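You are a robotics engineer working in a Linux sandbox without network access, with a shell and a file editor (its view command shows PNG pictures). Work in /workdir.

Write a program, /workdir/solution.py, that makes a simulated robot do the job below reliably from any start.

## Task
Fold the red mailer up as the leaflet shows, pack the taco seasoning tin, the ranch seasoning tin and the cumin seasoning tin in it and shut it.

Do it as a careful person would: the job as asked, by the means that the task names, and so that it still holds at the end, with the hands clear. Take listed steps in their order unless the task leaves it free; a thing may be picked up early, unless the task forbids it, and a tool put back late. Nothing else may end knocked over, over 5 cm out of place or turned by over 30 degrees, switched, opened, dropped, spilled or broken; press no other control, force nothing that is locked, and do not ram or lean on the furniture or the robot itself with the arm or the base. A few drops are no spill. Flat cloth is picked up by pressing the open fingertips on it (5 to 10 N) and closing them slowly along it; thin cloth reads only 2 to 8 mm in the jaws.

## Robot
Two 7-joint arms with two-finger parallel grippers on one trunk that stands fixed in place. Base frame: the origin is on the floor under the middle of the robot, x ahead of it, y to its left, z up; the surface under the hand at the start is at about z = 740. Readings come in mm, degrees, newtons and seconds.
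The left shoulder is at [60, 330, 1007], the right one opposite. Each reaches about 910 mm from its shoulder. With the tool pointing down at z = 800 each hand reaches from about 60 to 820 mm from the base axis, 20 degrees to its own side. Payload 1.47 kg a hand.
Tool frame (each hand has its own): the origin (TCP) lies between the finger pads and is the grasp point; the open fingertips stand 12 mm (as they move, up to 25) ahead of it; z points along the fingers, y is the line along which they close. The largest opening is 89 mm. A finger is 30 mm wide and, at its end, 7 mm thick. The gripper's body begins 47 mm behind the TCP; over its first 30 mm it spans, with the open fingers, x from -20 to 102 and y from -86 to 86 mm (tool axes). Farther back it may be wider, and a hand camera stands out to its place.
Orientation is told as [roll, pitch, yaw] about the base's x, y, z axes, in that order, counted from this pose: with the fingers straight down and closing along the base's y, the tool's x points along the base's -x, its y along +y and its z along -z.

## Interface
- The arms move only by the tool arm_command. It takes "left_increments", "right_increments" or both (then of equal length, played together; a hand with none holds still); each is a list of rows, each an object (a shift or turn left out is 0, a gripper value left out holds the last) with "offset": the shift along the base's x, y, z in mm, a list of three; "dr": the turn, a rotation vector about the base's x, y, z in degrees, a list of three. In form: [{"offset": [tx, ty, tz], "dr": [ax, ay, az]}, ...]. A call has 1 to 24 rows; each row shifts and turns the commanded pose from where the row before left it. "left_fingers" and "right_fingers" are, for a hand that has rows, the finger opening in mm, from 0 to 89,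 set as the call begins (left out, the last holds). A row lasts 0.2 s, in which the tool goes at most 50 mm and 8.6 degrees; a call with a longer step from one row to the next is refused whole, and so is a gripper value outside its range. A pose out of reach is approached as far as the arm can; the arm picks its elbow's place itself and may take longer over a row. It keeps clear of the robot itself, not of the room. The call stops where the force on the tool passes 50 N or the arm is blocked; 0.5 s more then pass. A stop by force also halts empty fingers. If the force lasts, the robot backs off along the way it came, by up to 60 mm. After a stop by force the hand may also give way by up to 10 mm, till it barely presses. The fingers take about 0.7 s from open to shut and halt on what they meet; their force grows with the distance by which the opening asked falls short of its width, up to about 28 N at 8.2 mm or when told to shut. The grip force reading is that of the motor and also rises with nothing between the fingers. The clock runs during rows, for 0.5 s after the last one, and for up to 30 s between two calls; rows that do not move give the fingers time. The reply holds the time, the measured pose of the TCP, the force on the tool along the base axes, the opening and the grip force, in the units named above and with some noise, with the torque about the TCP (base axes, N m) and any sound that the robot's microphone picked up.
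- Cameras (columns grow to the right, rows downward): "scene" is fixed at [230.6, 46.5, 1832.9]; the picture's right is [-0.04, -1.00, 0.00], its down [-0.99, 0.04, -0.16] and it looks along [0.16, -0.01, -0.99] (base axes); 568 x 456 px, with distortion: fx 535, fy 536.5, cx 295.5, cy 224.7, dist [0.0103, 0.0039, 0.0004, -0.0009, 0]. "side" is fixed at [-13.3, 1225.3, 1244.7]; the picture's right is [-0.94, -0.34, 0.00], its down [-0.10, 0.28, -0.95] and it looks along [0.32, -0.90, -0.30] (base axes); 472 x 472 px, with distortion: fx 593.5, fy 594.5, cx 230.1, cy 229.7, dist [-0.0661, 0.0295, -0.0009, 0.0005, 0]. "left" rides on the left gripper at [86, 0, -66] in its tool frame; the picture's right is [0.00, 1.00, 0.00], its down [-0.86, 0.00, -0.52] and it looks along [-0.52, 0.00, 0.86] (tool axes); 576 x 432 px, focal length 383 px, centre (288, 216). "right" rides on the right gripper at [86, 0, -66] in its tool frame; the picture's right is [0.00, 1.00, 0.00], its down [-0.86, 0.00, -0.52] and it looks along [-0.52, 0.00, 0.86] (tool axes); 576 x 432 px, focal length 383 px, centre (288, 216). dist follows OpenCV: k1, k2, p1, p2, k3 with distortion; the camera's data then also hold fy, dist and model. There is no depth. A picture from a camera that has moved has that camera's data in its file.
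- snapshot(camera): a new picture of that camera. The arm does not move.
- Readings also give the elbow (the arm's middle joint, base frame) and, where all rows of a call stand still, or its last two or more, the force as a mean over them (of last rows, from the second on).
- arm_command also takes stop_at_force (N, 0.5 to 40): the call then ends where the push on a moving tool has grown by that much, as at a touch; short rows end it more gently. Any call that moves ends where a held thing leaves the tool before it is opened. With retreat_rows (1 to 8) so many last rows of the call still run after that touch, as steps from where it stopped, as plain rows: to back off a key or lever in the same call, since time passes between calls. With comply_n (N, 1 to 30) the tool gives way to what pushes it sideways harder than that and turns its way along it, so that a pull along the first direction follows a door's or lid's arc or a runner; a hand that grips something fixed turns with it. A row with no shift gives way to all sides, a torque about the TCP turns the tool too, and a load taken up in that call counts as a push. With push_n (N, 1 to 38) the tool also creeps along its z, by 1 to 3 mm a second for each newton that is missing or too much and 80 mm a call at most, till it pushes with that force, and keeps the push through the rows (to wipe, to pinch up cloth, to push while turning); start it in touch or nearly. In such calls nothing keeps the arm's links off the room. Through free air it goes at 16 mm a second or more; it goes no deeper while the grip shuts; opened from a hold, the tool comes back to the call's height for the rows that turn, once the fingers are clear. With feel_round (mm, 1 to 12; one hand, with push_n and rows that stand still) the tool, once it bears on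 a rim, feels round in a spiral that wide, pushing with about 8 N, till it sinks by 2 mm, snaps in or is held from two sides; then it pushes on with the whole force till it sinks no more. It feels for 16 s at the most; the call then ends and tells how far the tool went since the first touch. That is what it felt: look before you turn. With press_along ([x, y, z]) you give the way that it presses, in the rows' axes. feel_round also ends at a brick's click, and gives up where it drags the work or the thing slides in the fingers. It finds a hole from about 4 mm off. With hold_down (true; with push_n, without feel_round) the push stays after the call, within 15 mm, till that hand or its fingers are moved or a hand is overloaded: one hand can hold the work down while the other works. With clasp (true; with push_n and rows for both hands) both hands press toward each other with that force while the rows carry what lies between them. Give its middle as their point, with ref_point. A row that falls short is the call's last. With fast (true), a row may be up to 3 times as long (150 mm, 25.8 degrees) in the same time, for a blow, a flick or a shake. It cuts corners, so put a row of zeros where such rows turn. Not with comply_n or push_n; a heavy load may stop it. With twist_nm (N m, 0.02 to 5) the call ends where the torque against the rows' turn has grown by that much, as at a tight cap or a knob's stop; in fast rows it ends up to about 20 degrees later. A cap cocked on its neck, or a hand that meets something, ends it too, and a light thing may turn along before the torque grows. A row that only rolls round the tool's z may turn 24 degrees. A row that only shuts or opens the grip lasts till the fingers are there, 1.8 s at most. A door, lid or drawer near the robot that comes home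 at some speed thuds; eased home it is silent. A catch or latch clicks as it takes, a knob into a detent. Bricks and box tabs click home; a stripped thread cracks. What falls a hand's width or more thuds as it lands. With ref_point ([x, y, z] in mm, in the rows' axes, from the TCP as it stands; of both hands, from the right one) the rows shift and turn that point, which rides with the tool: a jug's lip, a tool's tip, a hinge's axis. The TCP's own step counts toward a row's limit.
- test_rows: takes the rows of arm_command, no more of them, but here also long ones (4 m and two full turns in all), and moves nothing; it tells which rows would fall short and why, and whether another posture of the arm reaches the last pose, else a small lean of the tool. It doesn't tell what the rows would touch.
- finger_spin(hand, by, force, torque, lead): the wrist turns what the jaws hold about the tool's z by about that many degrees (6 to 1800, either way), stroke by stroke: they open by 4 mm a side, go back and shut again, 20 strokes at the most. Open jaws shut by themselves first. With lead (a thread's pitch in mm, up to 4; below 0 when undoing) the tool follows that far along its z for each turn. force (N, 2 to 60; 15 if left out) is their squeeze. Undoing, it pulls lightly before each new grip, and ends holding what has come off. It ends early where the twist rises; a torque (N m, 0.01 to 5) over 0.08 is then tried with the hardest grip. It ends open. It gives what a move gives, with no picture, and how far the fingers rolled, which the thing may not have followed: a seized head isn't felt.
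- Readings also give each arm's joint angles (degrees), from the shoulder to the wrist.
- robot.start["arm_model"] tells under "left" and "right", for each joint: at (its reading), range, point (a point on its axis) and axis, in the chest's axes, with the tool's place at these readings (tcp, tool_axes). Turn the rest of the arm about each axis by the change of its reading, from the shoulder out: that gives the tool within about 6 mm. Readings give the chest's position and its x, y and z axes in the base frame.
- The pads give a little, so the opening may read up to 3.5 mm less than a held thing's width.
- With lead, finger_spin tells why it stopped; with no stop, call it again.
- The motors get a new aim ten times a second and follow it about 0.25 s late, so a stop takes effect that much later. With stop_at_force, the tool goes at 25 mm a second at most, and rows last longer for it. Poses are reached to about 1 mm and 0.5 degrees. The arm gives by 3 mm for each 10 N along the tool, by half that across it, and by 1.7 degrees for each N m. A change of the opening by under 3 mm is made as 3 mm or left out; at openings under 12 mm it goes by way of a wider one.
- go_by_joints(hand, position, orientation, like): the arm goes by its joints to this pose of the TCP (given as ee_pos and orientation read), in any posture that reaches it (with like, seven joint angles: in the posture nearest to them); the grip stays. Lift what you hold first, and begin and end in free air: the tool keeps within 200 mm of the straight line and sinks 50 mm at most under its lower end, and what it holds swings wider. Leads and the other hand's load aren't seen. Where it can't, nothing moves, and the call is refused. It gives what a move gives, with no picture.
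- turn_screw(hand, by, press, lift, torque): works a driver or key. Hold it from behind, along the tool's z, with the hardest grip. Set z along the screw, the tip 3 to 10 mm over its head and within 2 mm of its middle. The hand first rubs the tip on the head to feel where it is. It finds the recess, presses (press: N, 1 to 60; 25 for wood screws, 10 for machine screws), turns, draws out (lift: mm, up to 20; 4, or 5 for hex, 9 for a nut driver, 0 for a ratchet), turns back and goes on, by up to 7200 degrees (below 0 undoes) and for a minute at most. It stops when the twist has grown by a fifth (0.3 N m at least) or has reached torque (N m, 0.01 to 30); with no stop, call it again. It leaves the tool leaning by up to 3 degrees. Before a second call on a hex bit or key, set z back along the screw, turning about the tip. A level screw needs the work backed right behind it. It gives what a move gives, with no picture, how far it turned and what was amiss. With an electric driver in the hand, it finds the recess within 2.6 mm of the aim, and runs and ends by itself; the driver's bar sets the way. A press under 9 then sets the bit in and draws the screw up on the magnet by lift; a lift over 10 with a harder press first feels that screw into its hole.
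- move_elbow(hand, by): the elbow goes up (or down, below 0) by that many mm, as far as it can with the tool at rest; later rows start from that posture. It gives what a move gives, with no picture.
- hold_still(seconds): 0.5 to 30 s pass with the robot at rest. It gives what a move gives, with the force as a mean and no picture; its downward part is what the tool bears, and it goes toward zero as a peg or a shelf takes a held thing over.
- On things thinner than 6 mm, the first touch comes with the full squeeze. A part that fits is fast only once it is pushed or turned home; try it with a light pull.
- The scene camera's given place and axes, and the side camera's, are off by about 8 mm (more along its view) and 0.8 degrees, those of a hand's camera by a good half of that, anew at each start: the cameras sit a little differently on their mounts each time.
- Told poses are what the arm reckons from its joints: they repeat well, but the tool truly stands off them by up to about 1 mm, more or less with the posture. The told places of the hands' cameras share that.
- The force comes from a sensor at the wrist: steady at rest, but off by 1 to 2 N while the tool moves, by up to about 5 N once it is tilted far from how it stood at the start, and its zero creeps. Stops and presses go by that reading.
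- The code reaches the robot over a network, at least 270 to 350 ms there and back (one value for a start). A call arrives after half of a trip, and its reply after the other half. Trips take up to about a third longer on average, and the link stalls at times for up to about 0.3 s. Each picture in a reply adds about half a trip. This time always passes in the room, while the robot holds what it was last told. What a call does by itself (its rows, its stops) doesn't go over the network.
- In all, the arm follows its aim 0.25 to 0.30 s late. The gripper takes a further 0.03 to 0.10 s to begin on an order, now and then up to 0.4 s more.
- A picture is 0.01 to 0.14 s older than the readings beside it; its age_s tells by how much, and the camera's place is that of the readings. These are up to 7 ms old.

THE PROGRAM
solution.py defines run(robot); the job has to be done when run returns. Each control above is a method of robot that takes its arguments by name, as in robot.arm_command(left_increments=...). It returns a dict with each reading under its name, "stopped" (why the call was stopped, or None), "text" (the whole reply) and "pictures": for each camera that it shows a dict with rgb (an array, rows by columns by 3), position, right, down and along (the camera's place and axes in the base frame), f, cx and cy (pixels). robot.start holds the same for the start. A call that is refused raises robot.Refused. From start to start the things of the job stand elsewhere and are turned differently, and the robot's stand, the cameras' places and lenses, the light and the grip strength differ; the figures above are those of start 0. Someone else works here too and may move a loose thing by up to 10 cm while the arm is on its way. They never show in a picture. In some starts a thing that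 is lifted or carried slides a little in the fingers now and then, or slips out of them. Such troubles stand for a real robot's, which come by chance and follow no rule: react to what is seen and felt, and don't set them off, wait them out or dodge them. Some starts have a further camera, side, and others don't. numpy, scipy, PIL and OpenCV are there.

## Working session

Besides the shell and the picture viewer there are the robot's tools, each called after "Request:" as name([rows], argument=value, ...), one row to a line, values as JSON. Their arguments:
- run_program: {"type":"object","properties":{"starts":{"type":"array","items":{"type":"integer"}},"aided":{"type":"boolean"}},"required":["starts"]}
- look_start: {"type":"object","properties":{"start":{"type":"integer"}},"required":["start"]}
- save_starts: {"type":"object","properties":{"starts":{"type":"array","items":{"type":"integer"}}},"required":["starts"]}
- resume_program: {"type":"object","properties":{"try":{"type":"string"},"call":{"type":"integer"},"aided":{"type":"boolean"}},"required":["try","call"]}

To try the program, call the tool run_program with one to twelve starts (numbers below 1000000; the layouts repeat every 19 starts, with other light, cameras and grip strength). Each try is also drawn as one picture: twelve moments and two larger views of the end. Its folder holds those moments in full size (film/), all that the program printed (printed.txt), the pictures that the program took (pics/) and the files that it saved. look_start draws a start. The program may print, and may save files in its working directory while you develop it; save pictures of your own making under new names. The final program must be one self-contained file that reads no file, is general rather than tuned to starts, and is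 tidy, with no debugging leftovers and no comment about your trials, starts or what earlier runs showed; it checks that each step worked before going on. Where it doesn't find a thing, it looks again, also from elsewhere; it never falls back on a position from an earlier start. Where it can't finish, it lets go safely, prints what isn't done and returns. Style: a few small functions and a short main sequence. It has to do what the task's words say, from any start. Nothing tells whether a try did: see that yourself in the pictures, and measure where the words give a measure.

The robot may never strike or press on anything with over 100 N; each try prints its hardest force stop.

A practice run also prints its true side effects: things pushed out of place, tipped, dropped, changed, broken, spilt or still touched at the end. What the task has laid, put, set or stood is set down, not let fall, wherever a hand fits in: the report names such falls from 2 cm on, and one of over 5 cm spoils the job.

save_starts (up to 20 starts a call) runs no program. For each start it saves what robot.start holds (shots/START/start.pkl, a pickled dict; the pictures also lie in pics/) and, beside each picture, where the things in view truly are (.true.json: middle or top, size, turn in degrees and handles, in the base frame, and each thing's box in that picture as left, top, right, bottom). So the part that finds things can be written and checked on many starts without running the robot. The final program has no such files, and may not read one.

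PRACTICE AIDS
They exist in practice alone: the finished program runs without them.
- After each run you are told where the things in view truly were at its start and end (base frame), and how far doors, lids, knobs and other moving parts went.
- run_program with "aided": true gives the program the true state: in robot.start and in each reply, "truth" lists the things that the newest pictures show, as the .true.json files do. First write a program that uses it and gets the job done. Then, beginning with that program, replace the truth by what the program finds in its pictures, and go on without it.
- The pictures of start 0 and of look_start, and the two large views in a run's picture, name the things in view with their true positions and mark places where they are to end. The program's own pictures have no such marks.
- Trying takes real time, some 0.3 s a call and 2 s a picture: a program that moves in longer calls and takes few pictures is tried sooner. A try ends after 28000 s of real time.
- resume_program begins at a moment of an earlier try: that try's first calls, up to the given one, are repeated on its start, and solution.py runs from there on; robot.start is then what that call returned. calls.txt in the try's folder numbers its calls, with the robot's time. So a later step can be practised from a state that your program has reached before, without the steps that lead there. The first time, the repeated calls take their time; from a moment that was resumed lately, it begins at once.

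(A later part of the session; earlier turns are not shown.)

```bash
cd /workdir; for s in 1 2 5 7 13 16 17; do echo "S$s"; cut -c1-200 runs/047_start$s/printed.txt | grep -E 'roll|click|== lock' | sed -E 's/ [RL]\([^)]*\)F\([^)]*\) ([BFLR][a-z]*=)/ \1/; s/ [lr]q\(.*//; s/ [LR][bf]e=[0-9]+//g; s/ [BF]=[0-9]+//g' | grep -v -E 'roll (7|5|4|2[4-9])[0-9]?\.' | cut -c1-130; done
```

```text
S1
197 415s == lock_side False L(-96.6,-4.0,158.0)F(0.0,0.0,0.0) Li=26 Lt=28 Rw=-1 box(2,-1)/-0
209 442s roll 9.6 L(-101.3,-7.3,25.3)F(-3.9,-3.9,8.3) Li=110 Lo=90 Lt=71
   TEXT 210 heard: click, click
210 444s roll 15.3 L(-99.3,8.7,15.2)F(-2.0,0.4,3.3) Li=98 Lo=90 Lt=82
211 446s == lock_side True L(-99.6,0.6,30.6)F(0.0,0.0,0.0) Li=98 Lo=90 Lt=82
249 516s roll 19.2 R(98.5,-8.0,24.8)F(-3.4,-1.2,3.0) Li=99 Lo=90 Lt=82 Ri=80 Ro=89 Rt=86 box(2,0)/0
250 518s roll 17.7 R(97.6,7.4,18.7)F(-3.2,-3.5,10.7) Li=99 Lo=90 Lt=82 Ri=96 Ro=89 Rt=75 box(0,4)/2
251 519s roll 18.0 R(97.4,7.8,16.0)F(-3.3,-4.5,18.1) Li=99 Lo=90 Lt=82 Ri=96 Ro=89 Rt=75 box(0,4)/2
252 521s roll 13.5 R(99.6,7.9,15.7)F(-1.8,-4.1,27.1) Li=99 Lo=90 Lt=82 Ri=106 Ro=90 Rt=70 box(0,4)/2
   TEXT 253 heard: click, click
253 523s roll 15.6 R(99.8,5.8,13.9)F(-2.1,-4.4,16.4) Li=99 Lo=90 Lt=82 Ri=93 Ro=90 Rt=87 box(0,3)/1
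254 525s == lock_side True R(100.2,0.0,30.4)F(0.0,0.0,0.0) Li=99 Lo=90 Lt=82 Ri=92 Rw=-1 Ro=90 Rt=87 box(0,2)/0
S2
211 433s roll 39.9 L(-93.5,-7.6,23.9)F(2.0,1.1,0.3) Li=52 Lo=89 Lt=98
213 436s roll 17.6 L(-97.8,-7.4,25.4)F(1.3,-1.9,4.7) Li=88 Lo=89 Lt=81
215 439s roll 16.4 L(-98.1,9.1,18.8)F(0.2,-2.1,6.5) Li=100 Lo=89 Lt=73 box(-1,3)/-1
216 441s roll 16.4 L(-97.7,9.1,16.1)F(-1.0,-1.9,16.8) Li=100 Lo=89 Lt=73 box(-1,3)/-1
217 442s roll 16.4 L(-97.8,8.8,15.8)F(-0.2,0.1,18.3) Li=100 Lo=89 Lt=73 box(-1,3)/-1
218 444s roll 13.2 L(-99.5,8.8,15.2)F(-0.6,-1.9,19.1) Li=107 Lo=90 Lt=70 box(-1,3)/-1
   TEXT 219 heard: click, click
219 446s roll 14.7 L(-98.2,9.2,14.3)F(-1.3,1.0,15.1) Li=94 Lo=90 Lt=85 box(-1,2)/-1
220 448s == lock_side True L(-99.2,0.2,31.2)F(0.0,0.0,0.0) Li=94 Lo=90 Lt=85 box(-1,2)/-0
257 516s roll 39.9 R(94.6,-8.6,23.3)F(-0.4,0.3,0.5) Li=95 Lo=90 Lt=85 Ri=64 Ro=88 Rt=88
259 520s roll 9.2 R(102.1,-7.9,24.4)F(3.5,-3.5,5.4) Li=95 Lo=90 Lt=85 Ri=108 Ro=90 Rt=72 box(2,0)/-0
   TEXT 260 heard: click, click
260 522s roll 15.1 R(98.9,7.0,15.9)F(0.8,-1.0,5.9) Li=95 Lo=90 Lt=85 Ri=99 Ro=90 Rt=81
261 524s == lock_side True R(99.8,-0.2,28.6)F(0.0,0.0,0.0) Li=95 Lo=90 Lt=85 Ri=98 Rw=-1 Ro=90 Rt=81
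S5
202 423s roll 19.6 L(-97.9,-8.0,24.6)F(3.7,-0.1,2.3) Li=80 Lo=89 Lt=86 box(-2,-0)/-1
203 425s roll 17.6 L(-98.0,8.4,18.4)F(1.5,-3.2,11.7) Li=98 Lo=90 Lt=74 box(-1,3)/-2
204 426s roll 17.6 L(-97.9,8.9,16.1)F(-0.1,-1.1,17.1) Li=98 Lo=90 Lt=74 box(-1,3)/-2
205 427s roll 17.6 L(-97.9,8.8,15.8)F(0.7,0.2,20.9) Li=98 Lo=89 Lt=74 box(-1,3)/-2
206 429s roll 14.3 L(-99.5,8.3,15.1)F(-1.5,-3.3,22.3) Li=106 Lo=90 Lt=70 box(-1,3)/-2
   TEXT 207 heard: click, click
207 432s roll 14.8 L(-99.7,7.2,14.0)F(-1.3,-0.4,14.5) Li=93 Lo=90 Lt=87 box(-1,3)/-2
208 434s == lock_side True L(-100.4,0.4,30.3)F(0.0,0.0,0.0) Li=93 Lo=90 Lt=87 box(-1,2)/-2
247 504s roll 19.9 R(97.4,-7.9,24.6)F(-2.4,-0.9,1.9) Li=93 Lo=90 Lt=87 Ri=78 Ro=89 Rt=88 box(2,-0)/1
248 506s roll 19.3 R(97.0,7.6,21.1)F(-1.1,-4.4,15.0) Li=93 Lo=90 Lt=87 Ri=92 Ro=89 Rt=78 box(1,3)/2
249 508s roll 19.3 R(96.8,8.5,18.7)F(-0.5,-2.6,16.3) Li=93 Lo=90 Lt=87 Ri=92 Ro=89 Rt=78 box(1,3)/2
250 509s roll 19.6 R(96.7,8.7,17.1)F(-1.4,-1.7,17.1) Li=93 Lo=90 Lt=87 Ri=92 Ro=89 Rt=78 box(1,3)/2
251 510s roll 19.6 R(96.8,8.5,16.4)F(-1.1,-2.1,20.8) Li=93 Lo=90 Lt=87 Ri=92 Ro=89 Rt=78 box(2,3)/2
252 512s roll 17.1 R(98.0,8.3,15.8)F(-1.8,-1.5,28.1) Li=93 Lo=90 Lt=87 Ri=99 Ro=89 Rt=73 box(2,3)/2
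253 515s roll 15.7 R(99.0,6.4,15.2)F(-3.7,3.1,31.8) Li=93 Lo=90 Lt=87 Ri=104 Ro=90 Rt=71 box(1,2)/2
254 517s roll 14.3 R(99.7,6.0,14.9)F(-2.4,3.2,33.2) Li=93 Lo=90 Lt=87 Ri=105 Ro=90 Rt=71 box(1,2)/2
   TEXT 255 heard: click, click
255 519s roll 14.3 R(99.6,4.8,13.5)F(0.6,-5.4,25.7) Li=93 Lo=90 Lt=87 Ri=90 Ro=90 Rt=90
256 521s == lock_side True R(100.2,-0.4,29.5)F(0.0,0.0,0.0) Li=93 Lo=90 Lt=87 Ri=90 Ro=90 Rt=89
S7
248 479s roll 20.0 L(-97.6,-8.6,24.5)F(4.9,-0.2,1.3) Li=78 Lo=89 Lt=87
249 481s roll 20.0 L(-96.0,5.1,21.5)F(-0.5,-5.5,19.0) Li=89 Lo=89 Lt=80 box(0,4)/-2
250 483s roll 10.0 L(-100.2,5.6,19.9)F(-10.1,-7.5,23.4) Li=106 Lo=90 Lt=74 box(0,4)/-2
   TEXT 251 heard: click, click
251 485s roll 15.2 L(-98.6,7.4,14.9)F(-0.3,-1.0,4.5) Li=98 Lo=90 Lt=82 box(0,3)/-2
252 487s == lock_side True L(-99.9,0.2,29.5)F(0.0,0.0,0.0) Li=97 Lo=90 Lt=82 box(0,3)/-2
288 556s roll 20.0 R(97.2,-9.2,24.5)F(-3.0,-0.9,2.0) Li=97 Lo=90 Lt=83 Ri=79 Ro=89 Rt=86 box(2,1)/1
289 558s roll 17.2 R(97.7,7.3,17.5)F(-0.8,-1.1,10.5) Li=97 Lo=90 Lt=83 Ri=98 Ro=89 Rt=74 box(1,3)/2
290 559s roll 17.6 R(97.7,7.2,15.4)F(-1.7,-1.4,24.0) Li=97 Lo=90 Lt=83 Ri=98 Ro=89 Rt=74 box(1,3)/2
291 561s roll 16.0 R(98.8,6.4,15.5)F(-3.9,2.3,25.5) Li=97 Lo=90 Lt=83 Ri=102 Ro=90 Rt=72 box(1,3)/2
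292 564s roll 15.2 R(99.0,4.8,15.1)F(-4.3,1.2,24.7) Li=97 Lo=90 Lt=83 Ri=106 Ro=90 Rt=70 box(2,2)/1
293 566s roll 12.4 R(101.2,4.9,14.6)F(-2.0,3.4,30.2) Li=97 Lo=90 Lt=83 Ri=109 Ro=90 Rt=70 box(2,2)/1
   TEXT 294 heard: click, click
294 568s roll 14.4 R(99.8,3.2,13.6)F(0.5,-5.2,21.6) Li=97 Lo=90 Lt=83 Ri=92 Ro=90 Rt=88 box(2,1)/1
295 570s == lock_side True R(99.5,-0.1,29.6)F(0.0,0.0,0.0) Li=97 Lo=90 Lt=83 Ri=91 Rw=-1 Ro=90 Rt=88 box(2,1)/1
S13
252 482s roll 18.9 L(-98.2,-8.2,24.8)F(2.4,-1.1,2.8) Li=84 Lo=89 Lt=83 box(-2,-1)/-0
   TEXT 253 heard: click, click
253 484s roll 15.2 L(-99.0,8.3,15.2)F(-0.5,-0.9,6.0) Li=97 Lo=90 Lt=82
254 486s == lock_side True L(-99.9,0.3,30.3)F(0.0,0.0,0.0) Li=97 Lo=90 Lt=82
293 557s roll 20.0 R(98.0,-7.6,24.6)F(-3.1,-1.3,2.3) Li=97 Lo=90 Lt=83 Ri=78 Ro=89 Rt=87 box(2,-0)/-0
294 559s roll 16.8 R(98.5,8.2,16.7)F(-2.2,-2.6,7.4) Li=97 Lo=90 Lt=83 Ri=99 Ro=89 Rt=73 box(2,3)/2
295 560s roll 16.8 R(98.0,8.1,15.8)F(-1.5,-1.9,19.2) Li=97 Lo=90 Lt=83 Ri=99 Ro=89 Rt=73 box(2,3)/2
296 562s roll 14.0 R(99.9,8.3,15.5)F(-0.6,-3.4,25.1) Li=97 Lo=90 Lt=83 Ri=106 Ro=90 Rt=70 box(2,3)/2
   TEXT 297 heard: click, click
297 564s roll 14.4 R(99.2,8.4,14.0)F(-0.7,-0.5,17.2) Li=97 Lo=90 Lt=83 Ri=93 Ro=90 Rt=86 box(2,2)/1
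298 566s == lock_side True R(99.6,-0.2,30.2)F(0.0,0.0,0.0) Li=97 Lo=90 Lt=83 Ri=93 Rw=-1 Ro=90 Rt=86 box(2,1)/1
S16
188 387s roll 17.3 L(-98.4,-7.8,25.1)F(-0.0,-0.7,4.8) Li=89 Lo=89 Lt=80 box(-2,0)/0
189 389s roll 16.8 L(-96.8,8.9,17.2)F(2.2,0.6,5.1) Li=98 Lo=89 Lt=74
190 390s roll 17.3 L(-96.5,8.4,15.5)F(-1.3,-2.0,22.3) Li=98 Lo=89 Lt=74
191 392s roll 15.7 L(-97.2,8.0,14.9)F(-2.0,-4.1,26.7) Li=102 Lo=89 Lt=72
   TEXT 192 heard: click, click
192 395s roll 15.2 L(-97.5,8.1,13.6)F(-2.4,-2.1,17.5) Li=91 Lo=90 Lt=89
193 397s == lock_side True L(-99.5,-0.2,30.9)F(0.0,0.0,0.0) Li=91 Lo=90 Lt=89
228 457s == lock_side False R(97.1,-3.5,157.5)F(0.0,0.0,0.0) Li=92 Lo=90 Lt=88 Ri=20 Rw=-1 Rt=27
240 484s roll 15.7 R(99.3,-7.4,25.7)F(2.7,-3.8,8.2) Li=92 Lo=90 Lt=88 Ri=97 Ro=89 Rt=74
   TEXT 241 heard: click, click
241 486s roll 15.7 R(98.9,8.5,15.4)F(2.1,-2.9,7.3) Li=92 Lo=90 Lt=88 Ri=98 Ro=90 Rt=81
242 488s == lock_side True R(99.6,0.0,29.9)F(0.0,0.0,0.0) Li=92 Lo=90 Lt=88 Ri=98 Rw=-1 Ro=90 Rt=82
S17
284 539s roll 18.2 L(-97.7,-7.9,25.3)F(4.4,0.8,1.5) Li=84 Lo=89 Lt=83 box(-2,1)/0
285 542s roll 17.3 L(-96.8,7.2,18.4)F(3.0,-1.4,9.4) Li=97 Lo=89 Lt=75 box(0,3)/-2
286 543s roll 17.6 L(-96.6,7.5,16.0)F(2.4,1.2,17.4) Li=97 Lo=89 Lt=75 box(0,3)/-2
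287 544s roll 17.6 L(-96.7,7.4,15.7)F(1.3,1.0,20.7) Li=97 Lo=89 Lt=75 box(0,3)/-2
288 546s roll 16.6 L(-96.9,7.4,15.6)F(-0.7,1.0,23.4) Li=99 Lo=89 Lt=74 box(0,3)/-2
289 548s roll 15.4 L(-97.7,6.4,14.8)F(-1.1,2.1,20.5) Li=106 Lo=90 Lt=70 box(0,3)/-2
290 550s roll 13.1 L(-98.5,6.4,14.7)F(-2.2,1.3,22.9) Li=106 Lo=90 Lt=70 box(0,3)/-2
   TEXT 291 heard: click, click
291 552s roll 14.7 L(-98.1,6.7,13.6)F(-0.6,1.5,18.1) Li=93 Lo=90 Lt=86 box(0,2)/-2
292 555s == lock_side True L(-100.1,-0.2,30.4)F(0.0,0.0,0.0) Li=93 Lo=90 Lt=86 box(0,2)/-2
329 624s roll 15.7 R(99.1,-8.1,24.9)F(0.9,-1.3,5.2) Li=94 Lo=90 Lt=87 Ri=98 Ro=89 Rt=74 box(1,1)/1
330 626s roll 16.0 R(97.6,7.9,16.3)F(-2.3,-0.7,8.2) Li=94 Lo=90 Lt=87 Ri=101 Ro=89 Rt=72 box(1,1)/1
331 627s roll 16.0 R(97.5,6.5,14.1)F(-2.8,-0.5,30.7) Li=94 Lo=90 Lt=87 Ri=101 Ro=89 Rt=72 box(1,1)/1
332 629s roll 16.0 R(97.8,6.4,13.8)F(-0.3,2.2,35.8) Li=94 Lo=90 Lt=87 Ri=101 Ro=90 Rt=72 box(1,1)/1
333 632s roll 15.4 R(98.2,5.5,14.8)F(-0.0,0.5,1.4) Li=94 Lo=90 Lt=87 Ri=109 Ro=90 Rt=69
334 634s roll 15.7 R(97.3,5.0,12.9)F(3.0,-2.2,21.7) Li=94 Lo=90 Lt=87 Ri=109 Ro=90 Rt=70 box(1,1)/1
335 636s roll 11.2 R(99.7,4.8,12.7)F(2.4,0.3,25.7) Li=94 Lo=90 Lt=87 Ri=109 Ro=90 Rt=70 box(1,1)/1
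   TEXT 336 heard: click, click
336 638s roll 15.4 R(97.6,5.2,11.7)F(1.8,-2.5,17.6) Li=94 Lo=90 Lt=87 Ri=95 Ro=90 Rt=84
337 640s == lock_side True R(97.0,-0.4,36.4)F(0.0,0.0,0.0) Li=94 Lo=90 Lt=87 Ri=95 Rw=-1 Ro=90 Rt=84
```

```bash
cd /workdir; cut -c1-190 runs/047_start8/printed.txt | awk '/== fold_front/{f=1} f' | head -56
```

```text
106 190s == fold_front True R(279.6,95.7,130.5)F(0.0,0.0,0.0) L(12.1,9.9,2.5)F(-0.9,-0.6,21.1) B=26 F=61
111 209s press L(-212.5,0.9,2.5)F(-1.3,-2.7,20.7) B=26 F=61
114   look (400.8,-3.9,272.8) by (-0.1,-0.5,-0.1) len (1955,1955) err(0.8,-1.3,-0.2)
118 235s back max R(68.9,22.0,38.7)F(1.9,2.5,5.1) L(-212.3,1.0,2.4)F(-1.2,-2.5,20.3) B=140 Lbe=-8 Lid=1 Rbe=-8
123   look (400.3,-4.2,272.7) by (0.2,-0.3,-0.2) len (1657,1224) back=71/70.4 err(1.2,-0.7,-0.3)
123 242s == fold_back True R(227.6,131.7,189.1)F(0.0,0.0,0.0) L(-212.5,0.7,2.3)F(-1.0,-2.7,20.3) B=70 F=61 T=1
125 250s shut 2.9 R(70.1,-60.9,26.4)F(0.5,-0.7,0.0) L(-212.3,0.7,2.2)F(-0.6,-2.3,19.9) F=90
   TEXT 126 stopped in row 4 (left hand): the held thing left the tool; the commanded pose is now the measured one
130   look (400.5,-4.7,272.8) by (-0.1,1.2,0.1) len (1218) err(0.7,0.5,-0.2)
130 253s == grip_front True R(70.1,-62.3,26.2)F(-0.1,-0.1,0.6) L(-212.7,0.8,52.2)F(0.0,0.0,0.0) F=90
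132 263s ear L(-89.1,5.9,14.1)F(-1.7,-1.8,0.8) R(70.5,-62.0,25.9)F(0.5,0.6,3.0) B=82 F=90 Lbe=117
135 273s ear L(-68.2,-38.1,12.2)F(-0.1,0.2,-0.1) R(70.3,-62.7,25.8)F(-0.1,-1.9,2.2) B=70 F=90 Lbe=64 Lfe=160
136 275s == fold_ears True L(-150.4,-10.2,29.5)F(0.0,0.0,0.0) R(70.4,-62.1,25.8)F(-0.5,-0.2,1.7) F=90 Lbe=64 Lfe=88
140 289s shut 3.2 L(-100.6,5.3,29.0)F(-0.3,0.5,-0.1) R(70.6,-62.1,25.8)F(0.0,0.0,2.9) B=70 F=90 Lbe=90 Lfe=90
142 292s pulled 3.2 L(-98.6,4.0,12.0)F(-0.7,-1.5,19.5) R(70.4,-62.7,25.6)F(-0.4,2.2,1.5) B=86 F=92 Lbe=91 Lfe=91
143 294s pulled 3.2 L(-98.6,3.8,8.3)F(-1.9,-2.4,19.7) R(70.4,-62.7,25.6)F(-0.2,2.1,1.3) B=90 F=92 Lbe=91 Lfe=91
144 295s pulled 3.2 L(-98.6,3.8,6.1)F(-3.2,-4.4,26.4) R(70.4,-62.8,25.6)F(-0.1,2.3,0.4) B=92 F=92 Lbe=91 Lfe=91
145 296s pulled 3.2 L(-98.7,4.0,4.1)F(-4.6,-5.2,32.0) R(70.5,-62.9,25.6)F(-0.0,1.9,0.9) B=92 F=92 Lbe=91 Lfe=91
146 297s pulled 3.2 L(-98.6,4.0,3.8)F(-5.6,-7.3,41.7) R(70.5,-62.9,25.6)F(0.1,2.1,0.6) B=92 F=92 Lbe=91 Lfe=91
147 299s settle L(-102.1,-0.1,4.8)F(1.1,2.3,5.0) R(70.1,-63.6,25.7)F(-2.9,-0.9,0.6) B=92 F=91 Lbe=89 Lfe=89 box(-2,-2)/0
148 301s settle L(-101.0,0.1,4.2)F(-1.7,-4.3,17.6) R(70.2,-63.4,25.7)F(-2.8,-0.5,0.3) B=92 F=92 Lbe=90 Lfe=90 box(-1,-2)/0
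149 302s settle L(-101.1,0.3,4.2)F(1.2,1.3,9.5) R(70.3,-63.2,25.7)F(-2.6,-1.6,1.2) B=92 F=92 Lbe=90 Lfe=90 box(-1,-2)/0
154   look (397.3,-4.5,272.6) by (-0.2,-3.1,-0.1) len (1435) err(0.5,0.2,-0.4)
154 306s == pull_ears_down True L(-100.8,3.1,4.1)F(-0.5,-0.5,12.4) R(215.2,-46.5,115.2)F(0.0,0.0,0.0) B=92 F=92 Lbe=90 Lfe=90
157 318s ear R(66.4,41.9,12.4)F(1.7,-1.6,-1.2) L(-102.0,4.1,4.0)F(-0.6,2.3,10.0) B=92 F=91 Lbe=90 Lfe=89 Rbe=154 box(-2,7)/3 tilt1 rq(79,17,-41,146,-10,6,138)
160 328s ear R(67.8,-38.3,12.1)F(-0.4,0.0,0.1) L(-102.2,2.8,4.0)F(-1.8,-0.6,13.1) F=91 Lbe=89 Lfe=88 Rbe=84 Rfe=168 box(-1,2)/1
161 330s == fold_ears True R(150.2,-10.4,30.2)F(0.0,0.0,0.0) L(-102.1,2.7,3.9)F(-1.8,-0.8,13.5) Lbe=89 Lfe=88 Rbe=84 Rfe=92 Rw=-1 box(-1,2)/1
168   look (404.8,-5.8,276.9) by (2.5,7.2,4.2) len (1422,1328) lid=-3/-3.7 err(-0.2,-0.2,-0.1)
168 345s == lean_lid False R(48.3,-11.8,100.1)F(0.0,0.0,0.0) L(-103.4,3.6,3.9)F(0.7,1.3,10.4) B=87 F=91 Lbe=87 Lfe=86 Lid=-4 Rbe=84 Rfe=92 Rw=-1 tilt1
177   look (404.1,-5.9,276.6) by (-0.2,-0.2,-0.3) len (1502,1503) lid=-7/-4.3 err(-0.1,0.1,-0.4)
177 370s == lean_lid True R(49.8,0.5,99.8)F(0.0,0.0,0.0) L(-103.1,3.2,4.1)F(1.4,0.8,10.1) B=78 F=91 Lbe=88 Lfe=86 Lid=-4 Rbe=84 Rfe=92 Rw=-1 tilt1
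180 377s press R(17.5,-0.0,2.5)F(-0.1,1.5,22.8) B=78 F=91 Lbe=87 Lfe=86 Rbe=84 Rfe=92
181 379s settle L(-103.2,3.1,4.3)F(2.9,3.2,0.2) R(17.5,-0.1,2.5)F(-0.1,1.2,22.9) B=77 F=91 Lbe=87 Lfe=86 Rbe=84 Rfe=92
182 380s settle L(-103.2,3.0,4.1)F(1.3,0.1,3.4) R(17.5,-0.0,2.5)F(-0.1,1.3,22.8) B=77 F=91 Lbe=87 Lfe=86 Rbe=84 Rfe=92
183 382s eased R(17.5,-0.2,2.5)F(-0.1,1.3,23.2) L(-103.5,2.6,7.3)F(2.6,1.5,0.0) B=75 F=88 Lbe=87 Lfe=86 Rbe=84 Rfe=92
188   look (396.2,-3.5,272.7) by (-2.1,-6.4,-3.9) len (1273) err(0.5,0.2,-0.3)
191 393s shut 3.2 R(99.6,0.9,3.1)F(0.1,0.3,4.1) L(-101.4,2.6,7.3)F(-0.2,-0.6,0.1) F=88 Lbe=90 Lfe=90 Rbe=90 Rfe=90 box(-2,-0)/0
192 395s settle R(98.9,0.8,2.9)F(6.4,-6.5,24.8) L(-101.4,2.5,7.2)F(-0.1,0.4,-0.1) F=88 Lbe=90 Lfe=90 Rbe=91 Rfe=90 box(-2,-0)/0
193 396s settle R(98.9,0.9,2.9)F(-0.9,0.9,15.9) L(-101.4,2.5,7.3)F(-0.3,-0.6,0.0) F=88 Lbe=90 Lfe=90 Rbe=91 Rfe=90 box(-2,-0)/0
194 397s settle R(98.9,0.9,2.8)F(0.5,-0.4,20.9) L(-101.4,2.6,7.3)F(0.2,-0.2,-0.1) F=88 Lbe=90 Lfe=90 Rbe=91 Rfe=90 box(-2,-0)/0
196 404s ear L(-41.2,31.0,12.3)F(0.4,-0.3,0.4) R(98.9,0.9,2.8)F(0.4,-0.3,20.6) B=76 F=88 Lbe=158 Lfe=88 Lid=-4 Rbe=91 Rfe=90 box(-2,-0)/0
197 406s == finish_ear True L(-72.3,8.3,85.0)F(0.0,0.0,0.0) R(98.9,0.9,2.8)F(-0.1,-0.2,20.1) B=76 F=88 Lbe=87 Lfe=88 Lid=-4 Rbe=91 Rfe=90 box(-2,-0)/0
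201   look (395.4,-2.9,272.5) by (-0.6,-0.8,-0.1) len (1262) err(0.9,-0.6,-0.5)
204 417s push L(-249.8,-8.8,0.3)F(-6.8,0.1,0.9) R(99.7,1.9,2.8)F(1.2,-0.8,21.6) B=76 F=88 Rbe=91 Rfe=90 Rw=-1
205 418s push L(-249.7,-8.8,0.2)F(-11.0,-1.6,6.9) R(99.7,1.9,2.8)F(0.9,-0.1,20.4) B=76 F=88 Rbe=91 Rfe=90 Rw=-1
206 419s push L(-249.3,-9.6,1.4)F(-9.8,-0.1,0.2) R(100.1,2.3,2.9)F(2.2,-0.4,21.4) B=76 F=88 Rbe=91 Rfe=90 Rw=-1
207 423s peeled L(-219.2,-9.0,51.5)F(-3.0,0.1,1.2) R(100.0,1.9,2.9)F(3.1,-0.4,22.5) B=76 F=88 Lfe=88 Li=48 Lt=12 Rbe=91 Rfe=90
211   look (395.2,-3.7,272.6) by (-0.1,-0.7,0.1) len (1279,1282) left flap=20/20.8 err(0.7,0.2,-0.4)
211 425s == peel_flap True L(-261.2,-8.9,6.2)F(0.0,0.0,0.0) R(99.6,1.9,2.9)F(3.9,-1.6,23.2) B=76 F=88 Li=21 Rbe=91 Rfe=91 Rw=-1
213 432s rising L(-128.8,-7.8,100.7)F(-1.6,-1.0,1.4) R(99.5,2.0,2.8)F(2.1,-1.3,20.9) Lbe=87 Lfe=88 Li=51 Lo=59 Lt=13 Rbe=91 Rfe=91
214 436s round L(-217.7,-7.5,13.1)F(0.0,0.0,0.0) R(99.4,2.0,2.8)F(3.1,-2.0,21.9) B=76 F=88 Li=24 Lo=26 Lt=1 Rbe=91 Rfe=91 Rw=-1
215 437s settle R(99.3,2.0,2.9)F(-1.3,2.1,17.1) L(-217.8,-7.5,13.1)F(0.1,0.3,0.5) B=76 F=88 Li=24 Lo=26 Lt=1 Rbe=91 Rfe=91 Rw=-1
216 438s settle R(99.3,2.0,2.9)F(1.0,-0.6,20.9) L(-217.8,-7.5,13.1)F(0.0,0.3,0.4) B=76 F=88 Li=24 Lo=26 Lt=1 Rbe=91 Rfe=91 Rw=-1
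217 442s up L(-116.6,-8.1,70.7)F(-1.6,0.6,1.0) R(99.6,1.9,2.9)F(1.0,-0.4,20.9) Lbe=89 Lfe=90 Li=24 Lo=90 Lt=1 Rbe=91 Rfe=91
218 444s crease L(-96.5,-5.2,68.2)F(-18.5,-5.4,23.0) R(101.4,1.8,2.9)F(3.9,-0.9,21.4) Lbe=100 Lfe=126 Li=25 Lo=91 Lt=58 Rbe=91 Rfe=91 box(2,1)/-1
219 448s crease L(-87.7,-8.5,70.8)F(-1.4,-0.2,3.3) R(99.4,2.0,2.8)F(2.3,-0.5,20.3) Lbe=88 Lfe=89 Li=41 Lo=84 Lt=53 Rbe=91 Rfe=91
```

```bash
cd /workdir; cut -c1-330 runs/047_start0/printed.txt | awk '/== crease_back/{f=1} f' | head -30; grep -h survey runs/047_start*/printed.txt | sed -E 's/ s\(.*r\([^)]*\)//' | cut -c1-200
```

```text
89 154s == crease_back True R(24.3,-156.0,103.7)F(0.0,0.0,0.0) L(-0.3,97.4,3.0)F(0.8,1.3,22.0) B=27 F=1 Lo=2 Ro=2 tilt27
95 169s press L(13.7,11.8,2.7)F(-2.7,-1.1,23.7) B=27 F=33
96 173s front R(68.7,-46.5,42.4)F(-1.5,-2.8,0.9) L(13.9,12.2,2.7)F(-2.1,-0.6,23.1) B=27 F=119 box(0,2)/1
   TEXT 97 the right forearm leant on something, up to 61 N | hardest press of base, trunk or arm so far: 55 N | stopped in row 18 (right hand): the arm was blocked (forearm on something outside); the commanded 
fold_front: stopped in row 18 (right hand): the arm was blocked (forearm on something outside); the commanded pose is now the measured one
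   TEXT 98 the right forearm leant on something, up to 38 N | hardest press of base, trunk or arm so far: 55 N
101   look (347.0,-2.0,269.8) by (0.2,0.0,0.3) len (1844,1632) front=63/61.5 err(1.0,-1.0,-0.2)
101 181s == fold_front True R(210.3,15.7,222.6)F(0.0,0.0,0.0) L(13.6,11.7,3.1)F(-0.1,0.1,0.0) B=27 F=62
   TEXT 102 hardest press of base, trunk or arm so far: 55 N
   TEXT 103 hardest press of base, trunk or arm so far: 55 N
   TEXT 104 hardest press of base, trunk or arm so far: 55 N
   TEXT 105 hardest press of base, trunk or arm so far: 55 N
   TEXT 106 hardest press of base, trunk or arm so far: 55 N
106 200s press L(-213.7,0.8,2.1)F(-2.7,-2.8,21.6) B=26 F=62
109   look (347.3,-2.4,269.8) by (0.4,0.3,0.0) len (1975,1975) err(1.4,-0.7,-0.2)
   TEXT 110 hardest press of base, trunk or arm so far: 55 N
   TEXT 111 hardest press of base, trunk or arm so far: 55 N | stopped in row 24 (right hand): the force on the tool passed its limit at 50 N (the readings are from after the stop); the commanded pose is now the 
fold_back: stopped in row 24 (right hand): the force on the tool passed its limit at 50 N (the readings are from after the stop); the commanded pose is now the measured one
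   TEXT 112 hardest press of base, trunk or arm so far: 55 N | stopped in row 5 (right hand): the held thing left the tool; the commanded pose is now the measured one
   TEXT 113 hardest press of base, trunk or arm so far: 55 N
116   look (342.6,1.6,270.2) by (-4.0,-5.9,0.4) len (114,109) back=90/87.3 err(-8.6,43.8,13.2) BADPOSE
   TEXT 117 hardest press of base, trunk or arm so far: 55 N
120   look (315.2,-1.5,262.4) by (-0.9,-33.3,-7.3) len (433,153) back=62/53.0 BADANGLE err(0.5,17.7,5.4) BADPOSE
   TEXT 121 hardest press of base, trunk or arm so far: 55 N
121 219s == fold_back False R(65.5,42.9,247.1)F(0.0,0.0,0.0) L(-215.3,3.1,3.1)F(0.3,0.1,3.4) B=53 F=61 T=-2
   TEXT 122 the right forearm leant on something, up to 30 N | hardest press of base, trunk or arm so far: 55 N
   TEXT 123 the right forearm leant on something, up to 29 N | hardest press of base, trunk or arm so far: 55 N
   TEXT 124 the right forearm leant on something, up to 27 N | hardest press of base, trunk or arm so far: 55 N
   TEXT 125 the right forearm leant on something, up to 26 N | hardest press of base, trunk or arm so far: 55 N
   TEXT 126 the right forearm leant on something, up to 26 N | hardest press of base, trunk or arm so far: 55 N
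16 24s survey (347.1,26.0,249.1) err(0.3,-0.9,0.1) edge 181.0 (-26,-34,21,138,12,74,79) (-26,-34,21,138,12,74,78)
16 27s survey (392.8,99.6,261.7) err(1.5,-1.0,-0.3) edge 231.0 (-18,-32,14,138,8,74,82) (-7,-31,6,138,3,73,87)
16 20s survey (445.8,-113.4,19.2) err(-0.3,-0.4,0.2) edge 231.0 (-14,-32,11,138,6,73,84) (-24,-33,19,138,11,74,79)
16 21s survey (345.4,-13.4,251.3) err(0.2,0.5,0.3) edge 231.0 (-25,-34,20,138,11,74,79) (-30,-34,23,138,14,75,77)
16 22s survey (359.3,-113.0,287.7) err(-0.9,0.6,-0.3) edge 231.0 (-16,-32,14,138,7,74,83) (-28,-34,22,138,13,75,78)
16 22s survey (461.9,14.0,151.4) err(0.6,-0.8,0.4) edge 181.0 (-8,-31,7,138,4,73,86) (-13,-32,11,138,6,73,84)
16 21s survey (511.8,-2.4,248.6) err(0.4,-0.0,-0.4) edge 331.0 (2,-31,-2,138,-1,73,90) (0,-31,-0,138,-0,73,90)
16 21s survey (438.5,-52.7,235.5) err(1.5,-0.8,0.5) edge 279.0 (2,-31,-1,138,-1,73,91) (-6,-31,5,138,3,73,87)
16 26s survey (408.5,124.2,252.2) err(-0.3,0.4,0.2) edge 279.0 (-12,-32,10,138,6,73,85) (-3,-31,2,138,1,73,89)
16 21s survey (526.2,24.2,200.1) err(-0.2,-0.1,0.1) edge 329.0 (2,-31,-2,138,-1,73,91) (-0,-31,0,138,0,73,90)
16 25s survey (536.1,122.0,143.2) err(0.7,0.5,0.2) edge 229.0 (-2,-31,2,138,1,73,89) (7,-31,-6,138,-3,73,93)
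16 21s survey (436.8,-17.7,287.3) err(0.3,-1.4,0.3) edge 229.0 (-1,-31,1,138,1,73,89) (-1,-31,1,138,0,73,90)
```

View /workdir/runs/047_start0/film.png

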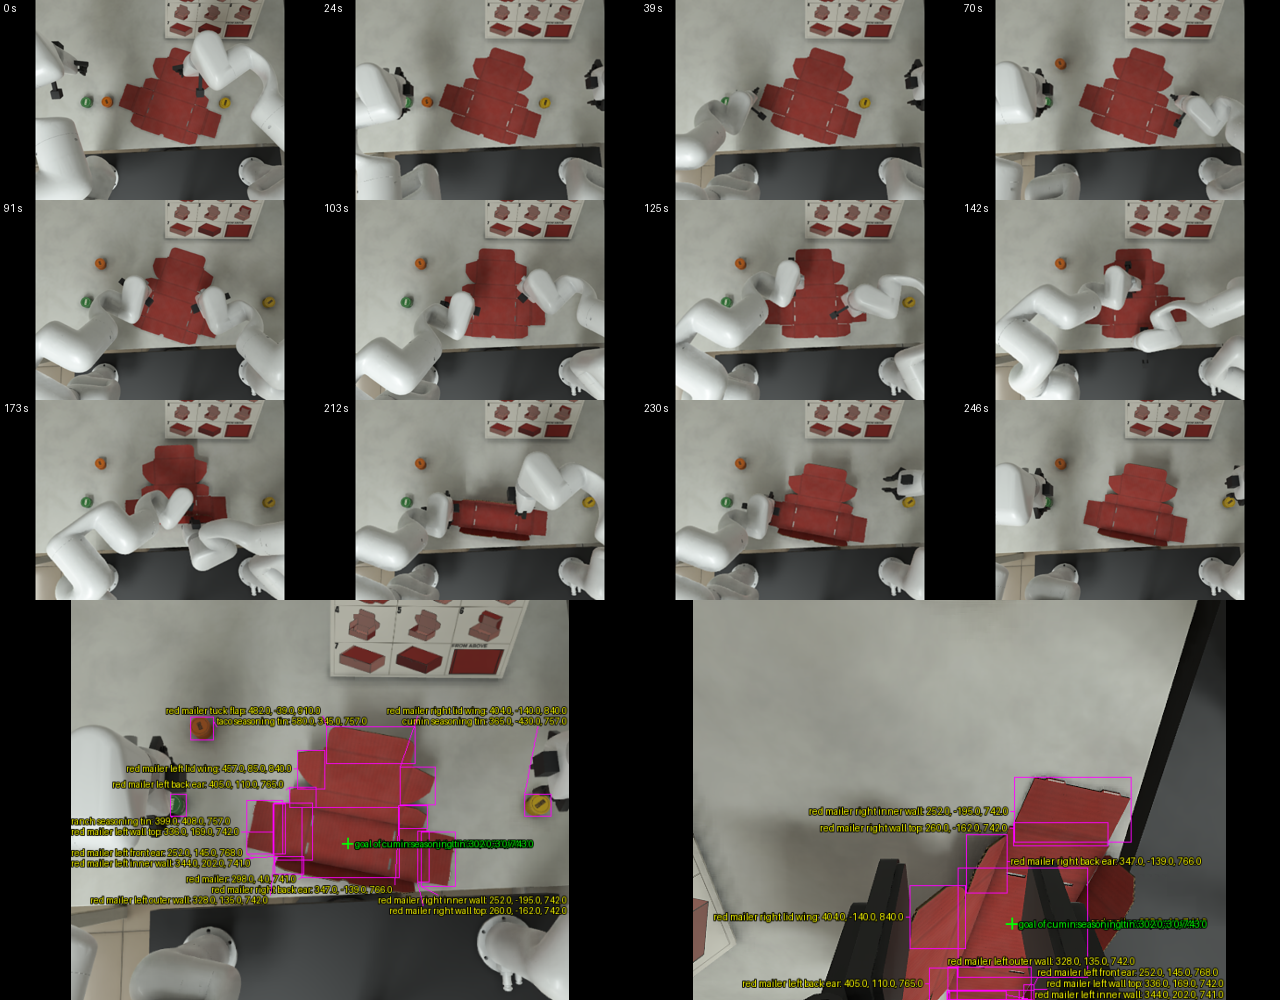

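```bash
cd /workdir; ls runs/047_start0 runs/047_start0/film; sed -n '94,100p' runs/047_start0/calls.txt | cut -c1-300; cat lib.py | sed -n '1,10p' | cut -c1-200; grep -n "^def " lib.py | cut -c1-140; cat fake.py dry.py
```

```text
runs/047_start0:
calls.txt
dbg.pkl
film
film.png
pics
printed.txt
solution.py

runs/047_start0/film:
00_0s.png
01_24s.png
02_39s.png
03_70s.png
04_91s.png
05_103s.png
06_125s.png
07_142s.png
08_173s.png
09_212s.png
10_230s.png
11_246s.png
94 167.7 s arm_command
95 168.9 s arm_command
96 172.9 s arm_command
97 178.3 s arm_command
98 181.2 s arm_command
99 181.5 s snapshot
100 182.0 s snapshot
import numpy as np
from scipy.spatial.transform import Rotation as Rot
DOWN = np.diag([-1.,1,-1])
def rot(axis,deg): 
    a=np.array(axis,float); return Rot.from_rotvec(a/np.linalg.norm(a)*deg,degrees=True).as_matrix()
def ori2R(o): return Rot.from_euler('xyz',o,degrees=True).as_matrix()@DOWN
def unit(v): v=np.array(v,float); return v/np.linalg.norm(v)
X,Y,Z=np.eye(3)
def tipz(w): return float(np.interp(w,[0,30,45,60,75,89],[23.3,22.9,21.5,19.3,15.7,10.3]))
SHORT={'back wall':'B','front wall':'F','lid':'Lid','tuck flap':'T','outer wall':'o','wall top':'t','inner wall':'i','back ear':'be','front ear':'fe','lid wing':'w'}
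4:def rot(axis,deg): 
6:def ori2R(o): return Rot.from_euler('xyz',o,degrees=True).as_matrix()@DOWN
7:def unit(v): v=np.array(v,float); return v/np.linalg.norm(v)
9:def tipz(w): return float(np.interp(w,[0,30,45,60,75,89],[23.3,22.9,21.5,19.3,15.7,10.3]))
15:def fk(h,q):
23:def ik(h,p,R,q0=None,it=50):
41:def R2ori(R): return [float(x) for x in Rot.from_matrix(R@DOWN).as_euler('xyz',degrees=True)]
119:def cs(a): return np.cos(np.radians(a)),np.sin(np.radians(a))
120:def toolR(x,lean=0):
124:def W(b,pt,Rm,local=(0,0,0),w=0):
127:def stage(b,poses,fingers):
132:def hold(b,h,n=24): b.go(h,*[b.cmd[h]]*8,push_n=n,hold_down=True,press_along=[0,0,-1],tag='hold')
133:def lift(b,h,h0,d,Le,Lr,N,angles):
145:def wallpose(b,h0,d,Lw,a,lean=0,depth=12,flip=1):
151:def travel(b,goals,fingers=None,up=150,tag='at'):
162:def home(b):
164:def force(b,h): return b.B.T@np.array(b.last[h+'_wrist_force'])
165:def press(b,h,n=22,pull=(0,0,0)):
167:def leave(b,h,*steps,tag='off',**kw):
170:def edgepose(b,c,n,flip=1): return W(b,np.array(c,float)-unit(n)*6+Z*1.5,toolR(-unit(n)*flip),(-15.5*flip,0,0))
171:def lift3(b,h,c,n,hinge,d,N,amax,Nend=None,parts=3):
180:def ang(b,n): return b.truth().get('red mailer '+n,{}).get('now')
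181:def see(b): b.snap('scene'); b.log('see',[])
182:def around(b,h,pose,f=None,up=120,tag='at',clear=250):
196:def sweeper(b,h,h0,d,Lw,depth=12,step=15,mm=22,flip=1):
201:def still(b,h,d,n=2,**kw):
203:def flift(b,h,c,n,hinge,d,N,angles,Nend=5,step=3.):
218:def edgepose(b,c,n,flip=1): return W(b,np.array(c,float)-unit(n)*6+Z*4,toolR(-unit(n)*flip),(-15.5*flip,0,0))
219:def wallpose(b,h0,d,Lw,a,lean=0,depth=12,flip=1):
"""kinematic dry run: checks row limits, reach and joint limits"""
import pickle,sys,json,numpy as np
from scipy.spatial.transform import Rotation as Rot
import lib
class Refused(Exception): pass
class Fake:
    Refused=Refused
    def __init__(s,n,box=None):
        s.start=pickle.load(open(f'shots/{n}/start.pkl','rb')); s.st=dict(s.start); s.t=0; s.n=0
        s.st['truth']=json.load(open(f'shots/{n}/pics/000_scene.true.json'))['things']
        for t in s.st['truth']:
            if 'now' in t: t['now']=0.
        s.st['truth']+=[{'name':'red mailer back wall',"now":60},{'name':'red mailer front wall',"now":60}]
        if box: s.st['truth'][0].update(centre=[*box[:2],741],yaw=box[2])
        s.start=dict(s.st); s.q={h:np.array(s.st[h+'_joint angles']) for h in('left','right')}; s.mind=1e9
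    def arm_command(s,**k):
        s.n+=1; txt=[]; n=max(len(k.get(h+'_increments',[])) for h in s.q); assert 1<=n<=24
        dmin=1e9
        for i in range(n):
            for h in s.q:
                if h+'_increments' not in k: continue
                r=k[h+'_increments'][i]
                assert np.linalg.norm(r['offset'])<=50 and np.linalg.norm(r['dr'])<=8.6,(s.n,r)
                p=np.array(s.st[h+'_ee_pos'])+r['offset']; R=Rot.from_rotvec(r['dr'],degrees=True).as_matrix()@lib.ori2R(s.st[h+'_orientation'])
                s.st[h+'_ee_pos']=p; s.st[h+'_orientation']=lib.R2ori(R)
                s.q[h],e=lib.ik(h,p,R,s.q[h],12)
                q=s.q[h]
                if (abs(q[6])>168 or abs(q[5])<12 or q[3]>177) and not txt: txt.append(f'{h} near limit row {i} {p.round()} {q.round()}')
                if e>3 and not txt: txt.append(f'{h} short {e:.0f} row {i} {p.round()} {s.q[h].round()}')
            P={h:lib.fk(h,s.q[h])[2] for h in s.q}
            seg=lambda P:np.vstack([np.linspace(P[3],P[4],8),np.linspace(P[4],P[6],4)])
            dmin=min(dmin,np.linalg.norm(seg(P['left'])[:,None]-seg(P['right'])[None],axis=2).min())
        if dmin<128: txt.append(f'arms {dmin:.0f} '+' '.join(str(P[h][[3,4,6]].round().astype(int).tolist()) for h in P))
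        for h in s.q:
            if h+'_fingers' in k: s.st[h+'_width']=k[h+'_fingers']
            s.st[h+'_joint angles']=list(s.q[h])
        s.t+=n*.2+.9; s.st.update(t=s.t,text='\n'.join(txt),stopped=None); return dict(s.st)
    def snapshot(s,camera): s.t+=.5; return dict(s.st,pictures={camera:s.start['pictures'].get(camera)})
    def hold_still(s,seconds): s.t+=seconds; return dict(s.st)
if __name__=='__main__':
    import solution
    solution.log=lambda b,tag,*h: print(tag,'%.0f'%b.last['t'],end='; ')
    solution.press=lambda b,hs,n,gap=5,*a,**k: [h.shift(-solution.Z*gap) for h in hs]
    solution.run(Fake(int(sys.argv[1]),eval(sys.argv[2]) if len(sys.argv)>2 else None))
"""kinematic dry run of the whole program, perception and forces stubbed"""
import sys,json,glob,numpy as np,fake,lib,solution as S
xe=[185,230,330,275,305,283,335,232,232,250,290,268,222,220,282,225,225,205,185]
n=int(sys.argv[1]); upto=sys.argv[2] if len(sys.argv)>2 else ''
T={t['name']:t for p in glob.glob(f'shots/{n}/pics/*.true.json') for t in json.load(open(p))['things']}
r=fake.Fake(n); r.st.pop('truth'); r.start.pop('truth')
def gbj(hand,position,orientation,like):
    r.q[hand],e=lib.ik(hand,np.array(position),lib.ori2R(orientation),np.array(like,float),60)
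    r.st.update({hand+'_ee_pos':position,hand+'_orientation':orientation,'text':'' if e<2 else 'gbj short','stopped':None}); return dict(r.st)
r.go_by_joints=gbj
m=T['red mailer']; W=dict(box=S.Frame(*m['centre'][:2],m['yaw']),tins={k:np.array(T[k+' seasoning tin']['centre'][:2],float) if k+' seasoning tin' in T else np.array([560.,-400]) for k in S.TINS})
S.Eyes.view=lambda s,c:None
S.Eyes.find_blank=lambda s,v,calibrate=False:W['box']
def track(s,box,checked,loose): s.angles.update(checked); return W['box']
S.Eyes.track=track
S.table_edge=lambda v,l:xe[n]
S.spot_tin=lambda v,name,e:(1,tuple(W['tins'][name]))
_drag=S.drag
def drag(bot,goal): _drag(bot,goal); bot.box=W['box']=S.between(W['box'],goal,.8); print('drag',end='; ')
S.drag=drag
S.press=lambda hs,N,gap=5:[h.go(S.raised(h.aim,-gap)) for h in hs]
def settle(h,N): h.anchor=h.tip()
S.settle=settle; S.Bot.follow=lambda s:None
def bite(h,q,way,N,holder=None): h.go(S.raised(q,30),q); return np.zeros(3)
S.bite=bite
S.shut_on_card=lambda h,*a:h.go(h.aim,opening=0) or True
_click=S.click_flap; S.bearing=lambda h,N:np.zeros(3)
S.click_flap=lambda h:_click(h) or True
_w=S.Hand.width; S.Hand.width=lambda s:46. if W.get('tin')==s.name and _w(s)<46 else _w(s)
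_pick=S.pick_up
def pick(bot,name):
    W['tin']='left' if bot.tins[name][1]>0 else 'right'; W['name']=name; return _pick(bot,name)
S.pick_up=pick
_set=S.set_down
def set_down(h,q,o): _set(h,q,o); print(W['name'],W['tins'][W['name']].round(),'->',q[:2].round(),end='; '); W['tins'][W['name']]=q[:2]; W['tin']=None
S.set_down=set_down
S.log=lambda tag,*h:print(tag[3:],S.D['n'],'%.0f'%r.t,end='; ') if tag.startswith('==') else None
S.found=S.ended=S.surveyed=lambda *a:None
if upto=='lay':
    def stop(l,r_): S.lay_out(l.bot); l.bot.box=W['box']
    S.fold_mailer=stop; S.shut_mailer=lambda *a:None
S.run(r); print('t=%.0f'%r.t)
```

```bash
cd /workdir; cat m.sh; ls runs/047_start0/pics | tail -30 | tr '\n' ' '; python3 -c "
from PIL import Image
import glob
fs=['start0/pics/000_side.png','runs/047_start0/film/08_173s.png','runs/047_start0/film/10_230s.png']
ims=[Image.open(f).convert('RGB') for f in fs]
print([i.size for i in ims])
W=sum(i.size[0] for i in ims); o=Image.new('RGB',(W,max(i.size[1] for i in ims))); x=0
for i in ims: o.paste(i,(x,0)); x+=i.size[0]
o.save('/tmp/a.png')"
```

```text
#!/bin/bash
# m.sh [cols] [scale] [pattern] [run]: mosaic of the program's own pictures in the last run
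d=${4:-$(ls -d runs/* | tail -1)}
python3 -c "
from tools import *
import glob,re
p=[x for x in sorted(glob.glob('$d/pics/*.png')) if '/000_' not in x and re.search('${3:-.}',x.split('/')[-1])]
print([x.split('/')[-1][:-4] for x in p]); mosaic(p,'v/a.png',${1:-3},${2:-0.8})"
129_scene.json 129_scene.png 130_left.json 130_left.png 131_right.json 131_right.png 137_scene.json 137_scene.png 138_left.json 138_left.png 139_right.json 139_right.png 141_scene.json 141_scene.png 142_left.json 142_left.png 143_right.json 143_right.png 151_scene.json 151_scene.png 152_left.json 152_left.png 153_right.json 153_right.png 161_scene.json 161_scene.png 162_left.json 162_left.png 163_right.json 163_right.png [(472, 472), (640, 400), (640, 400)]
```

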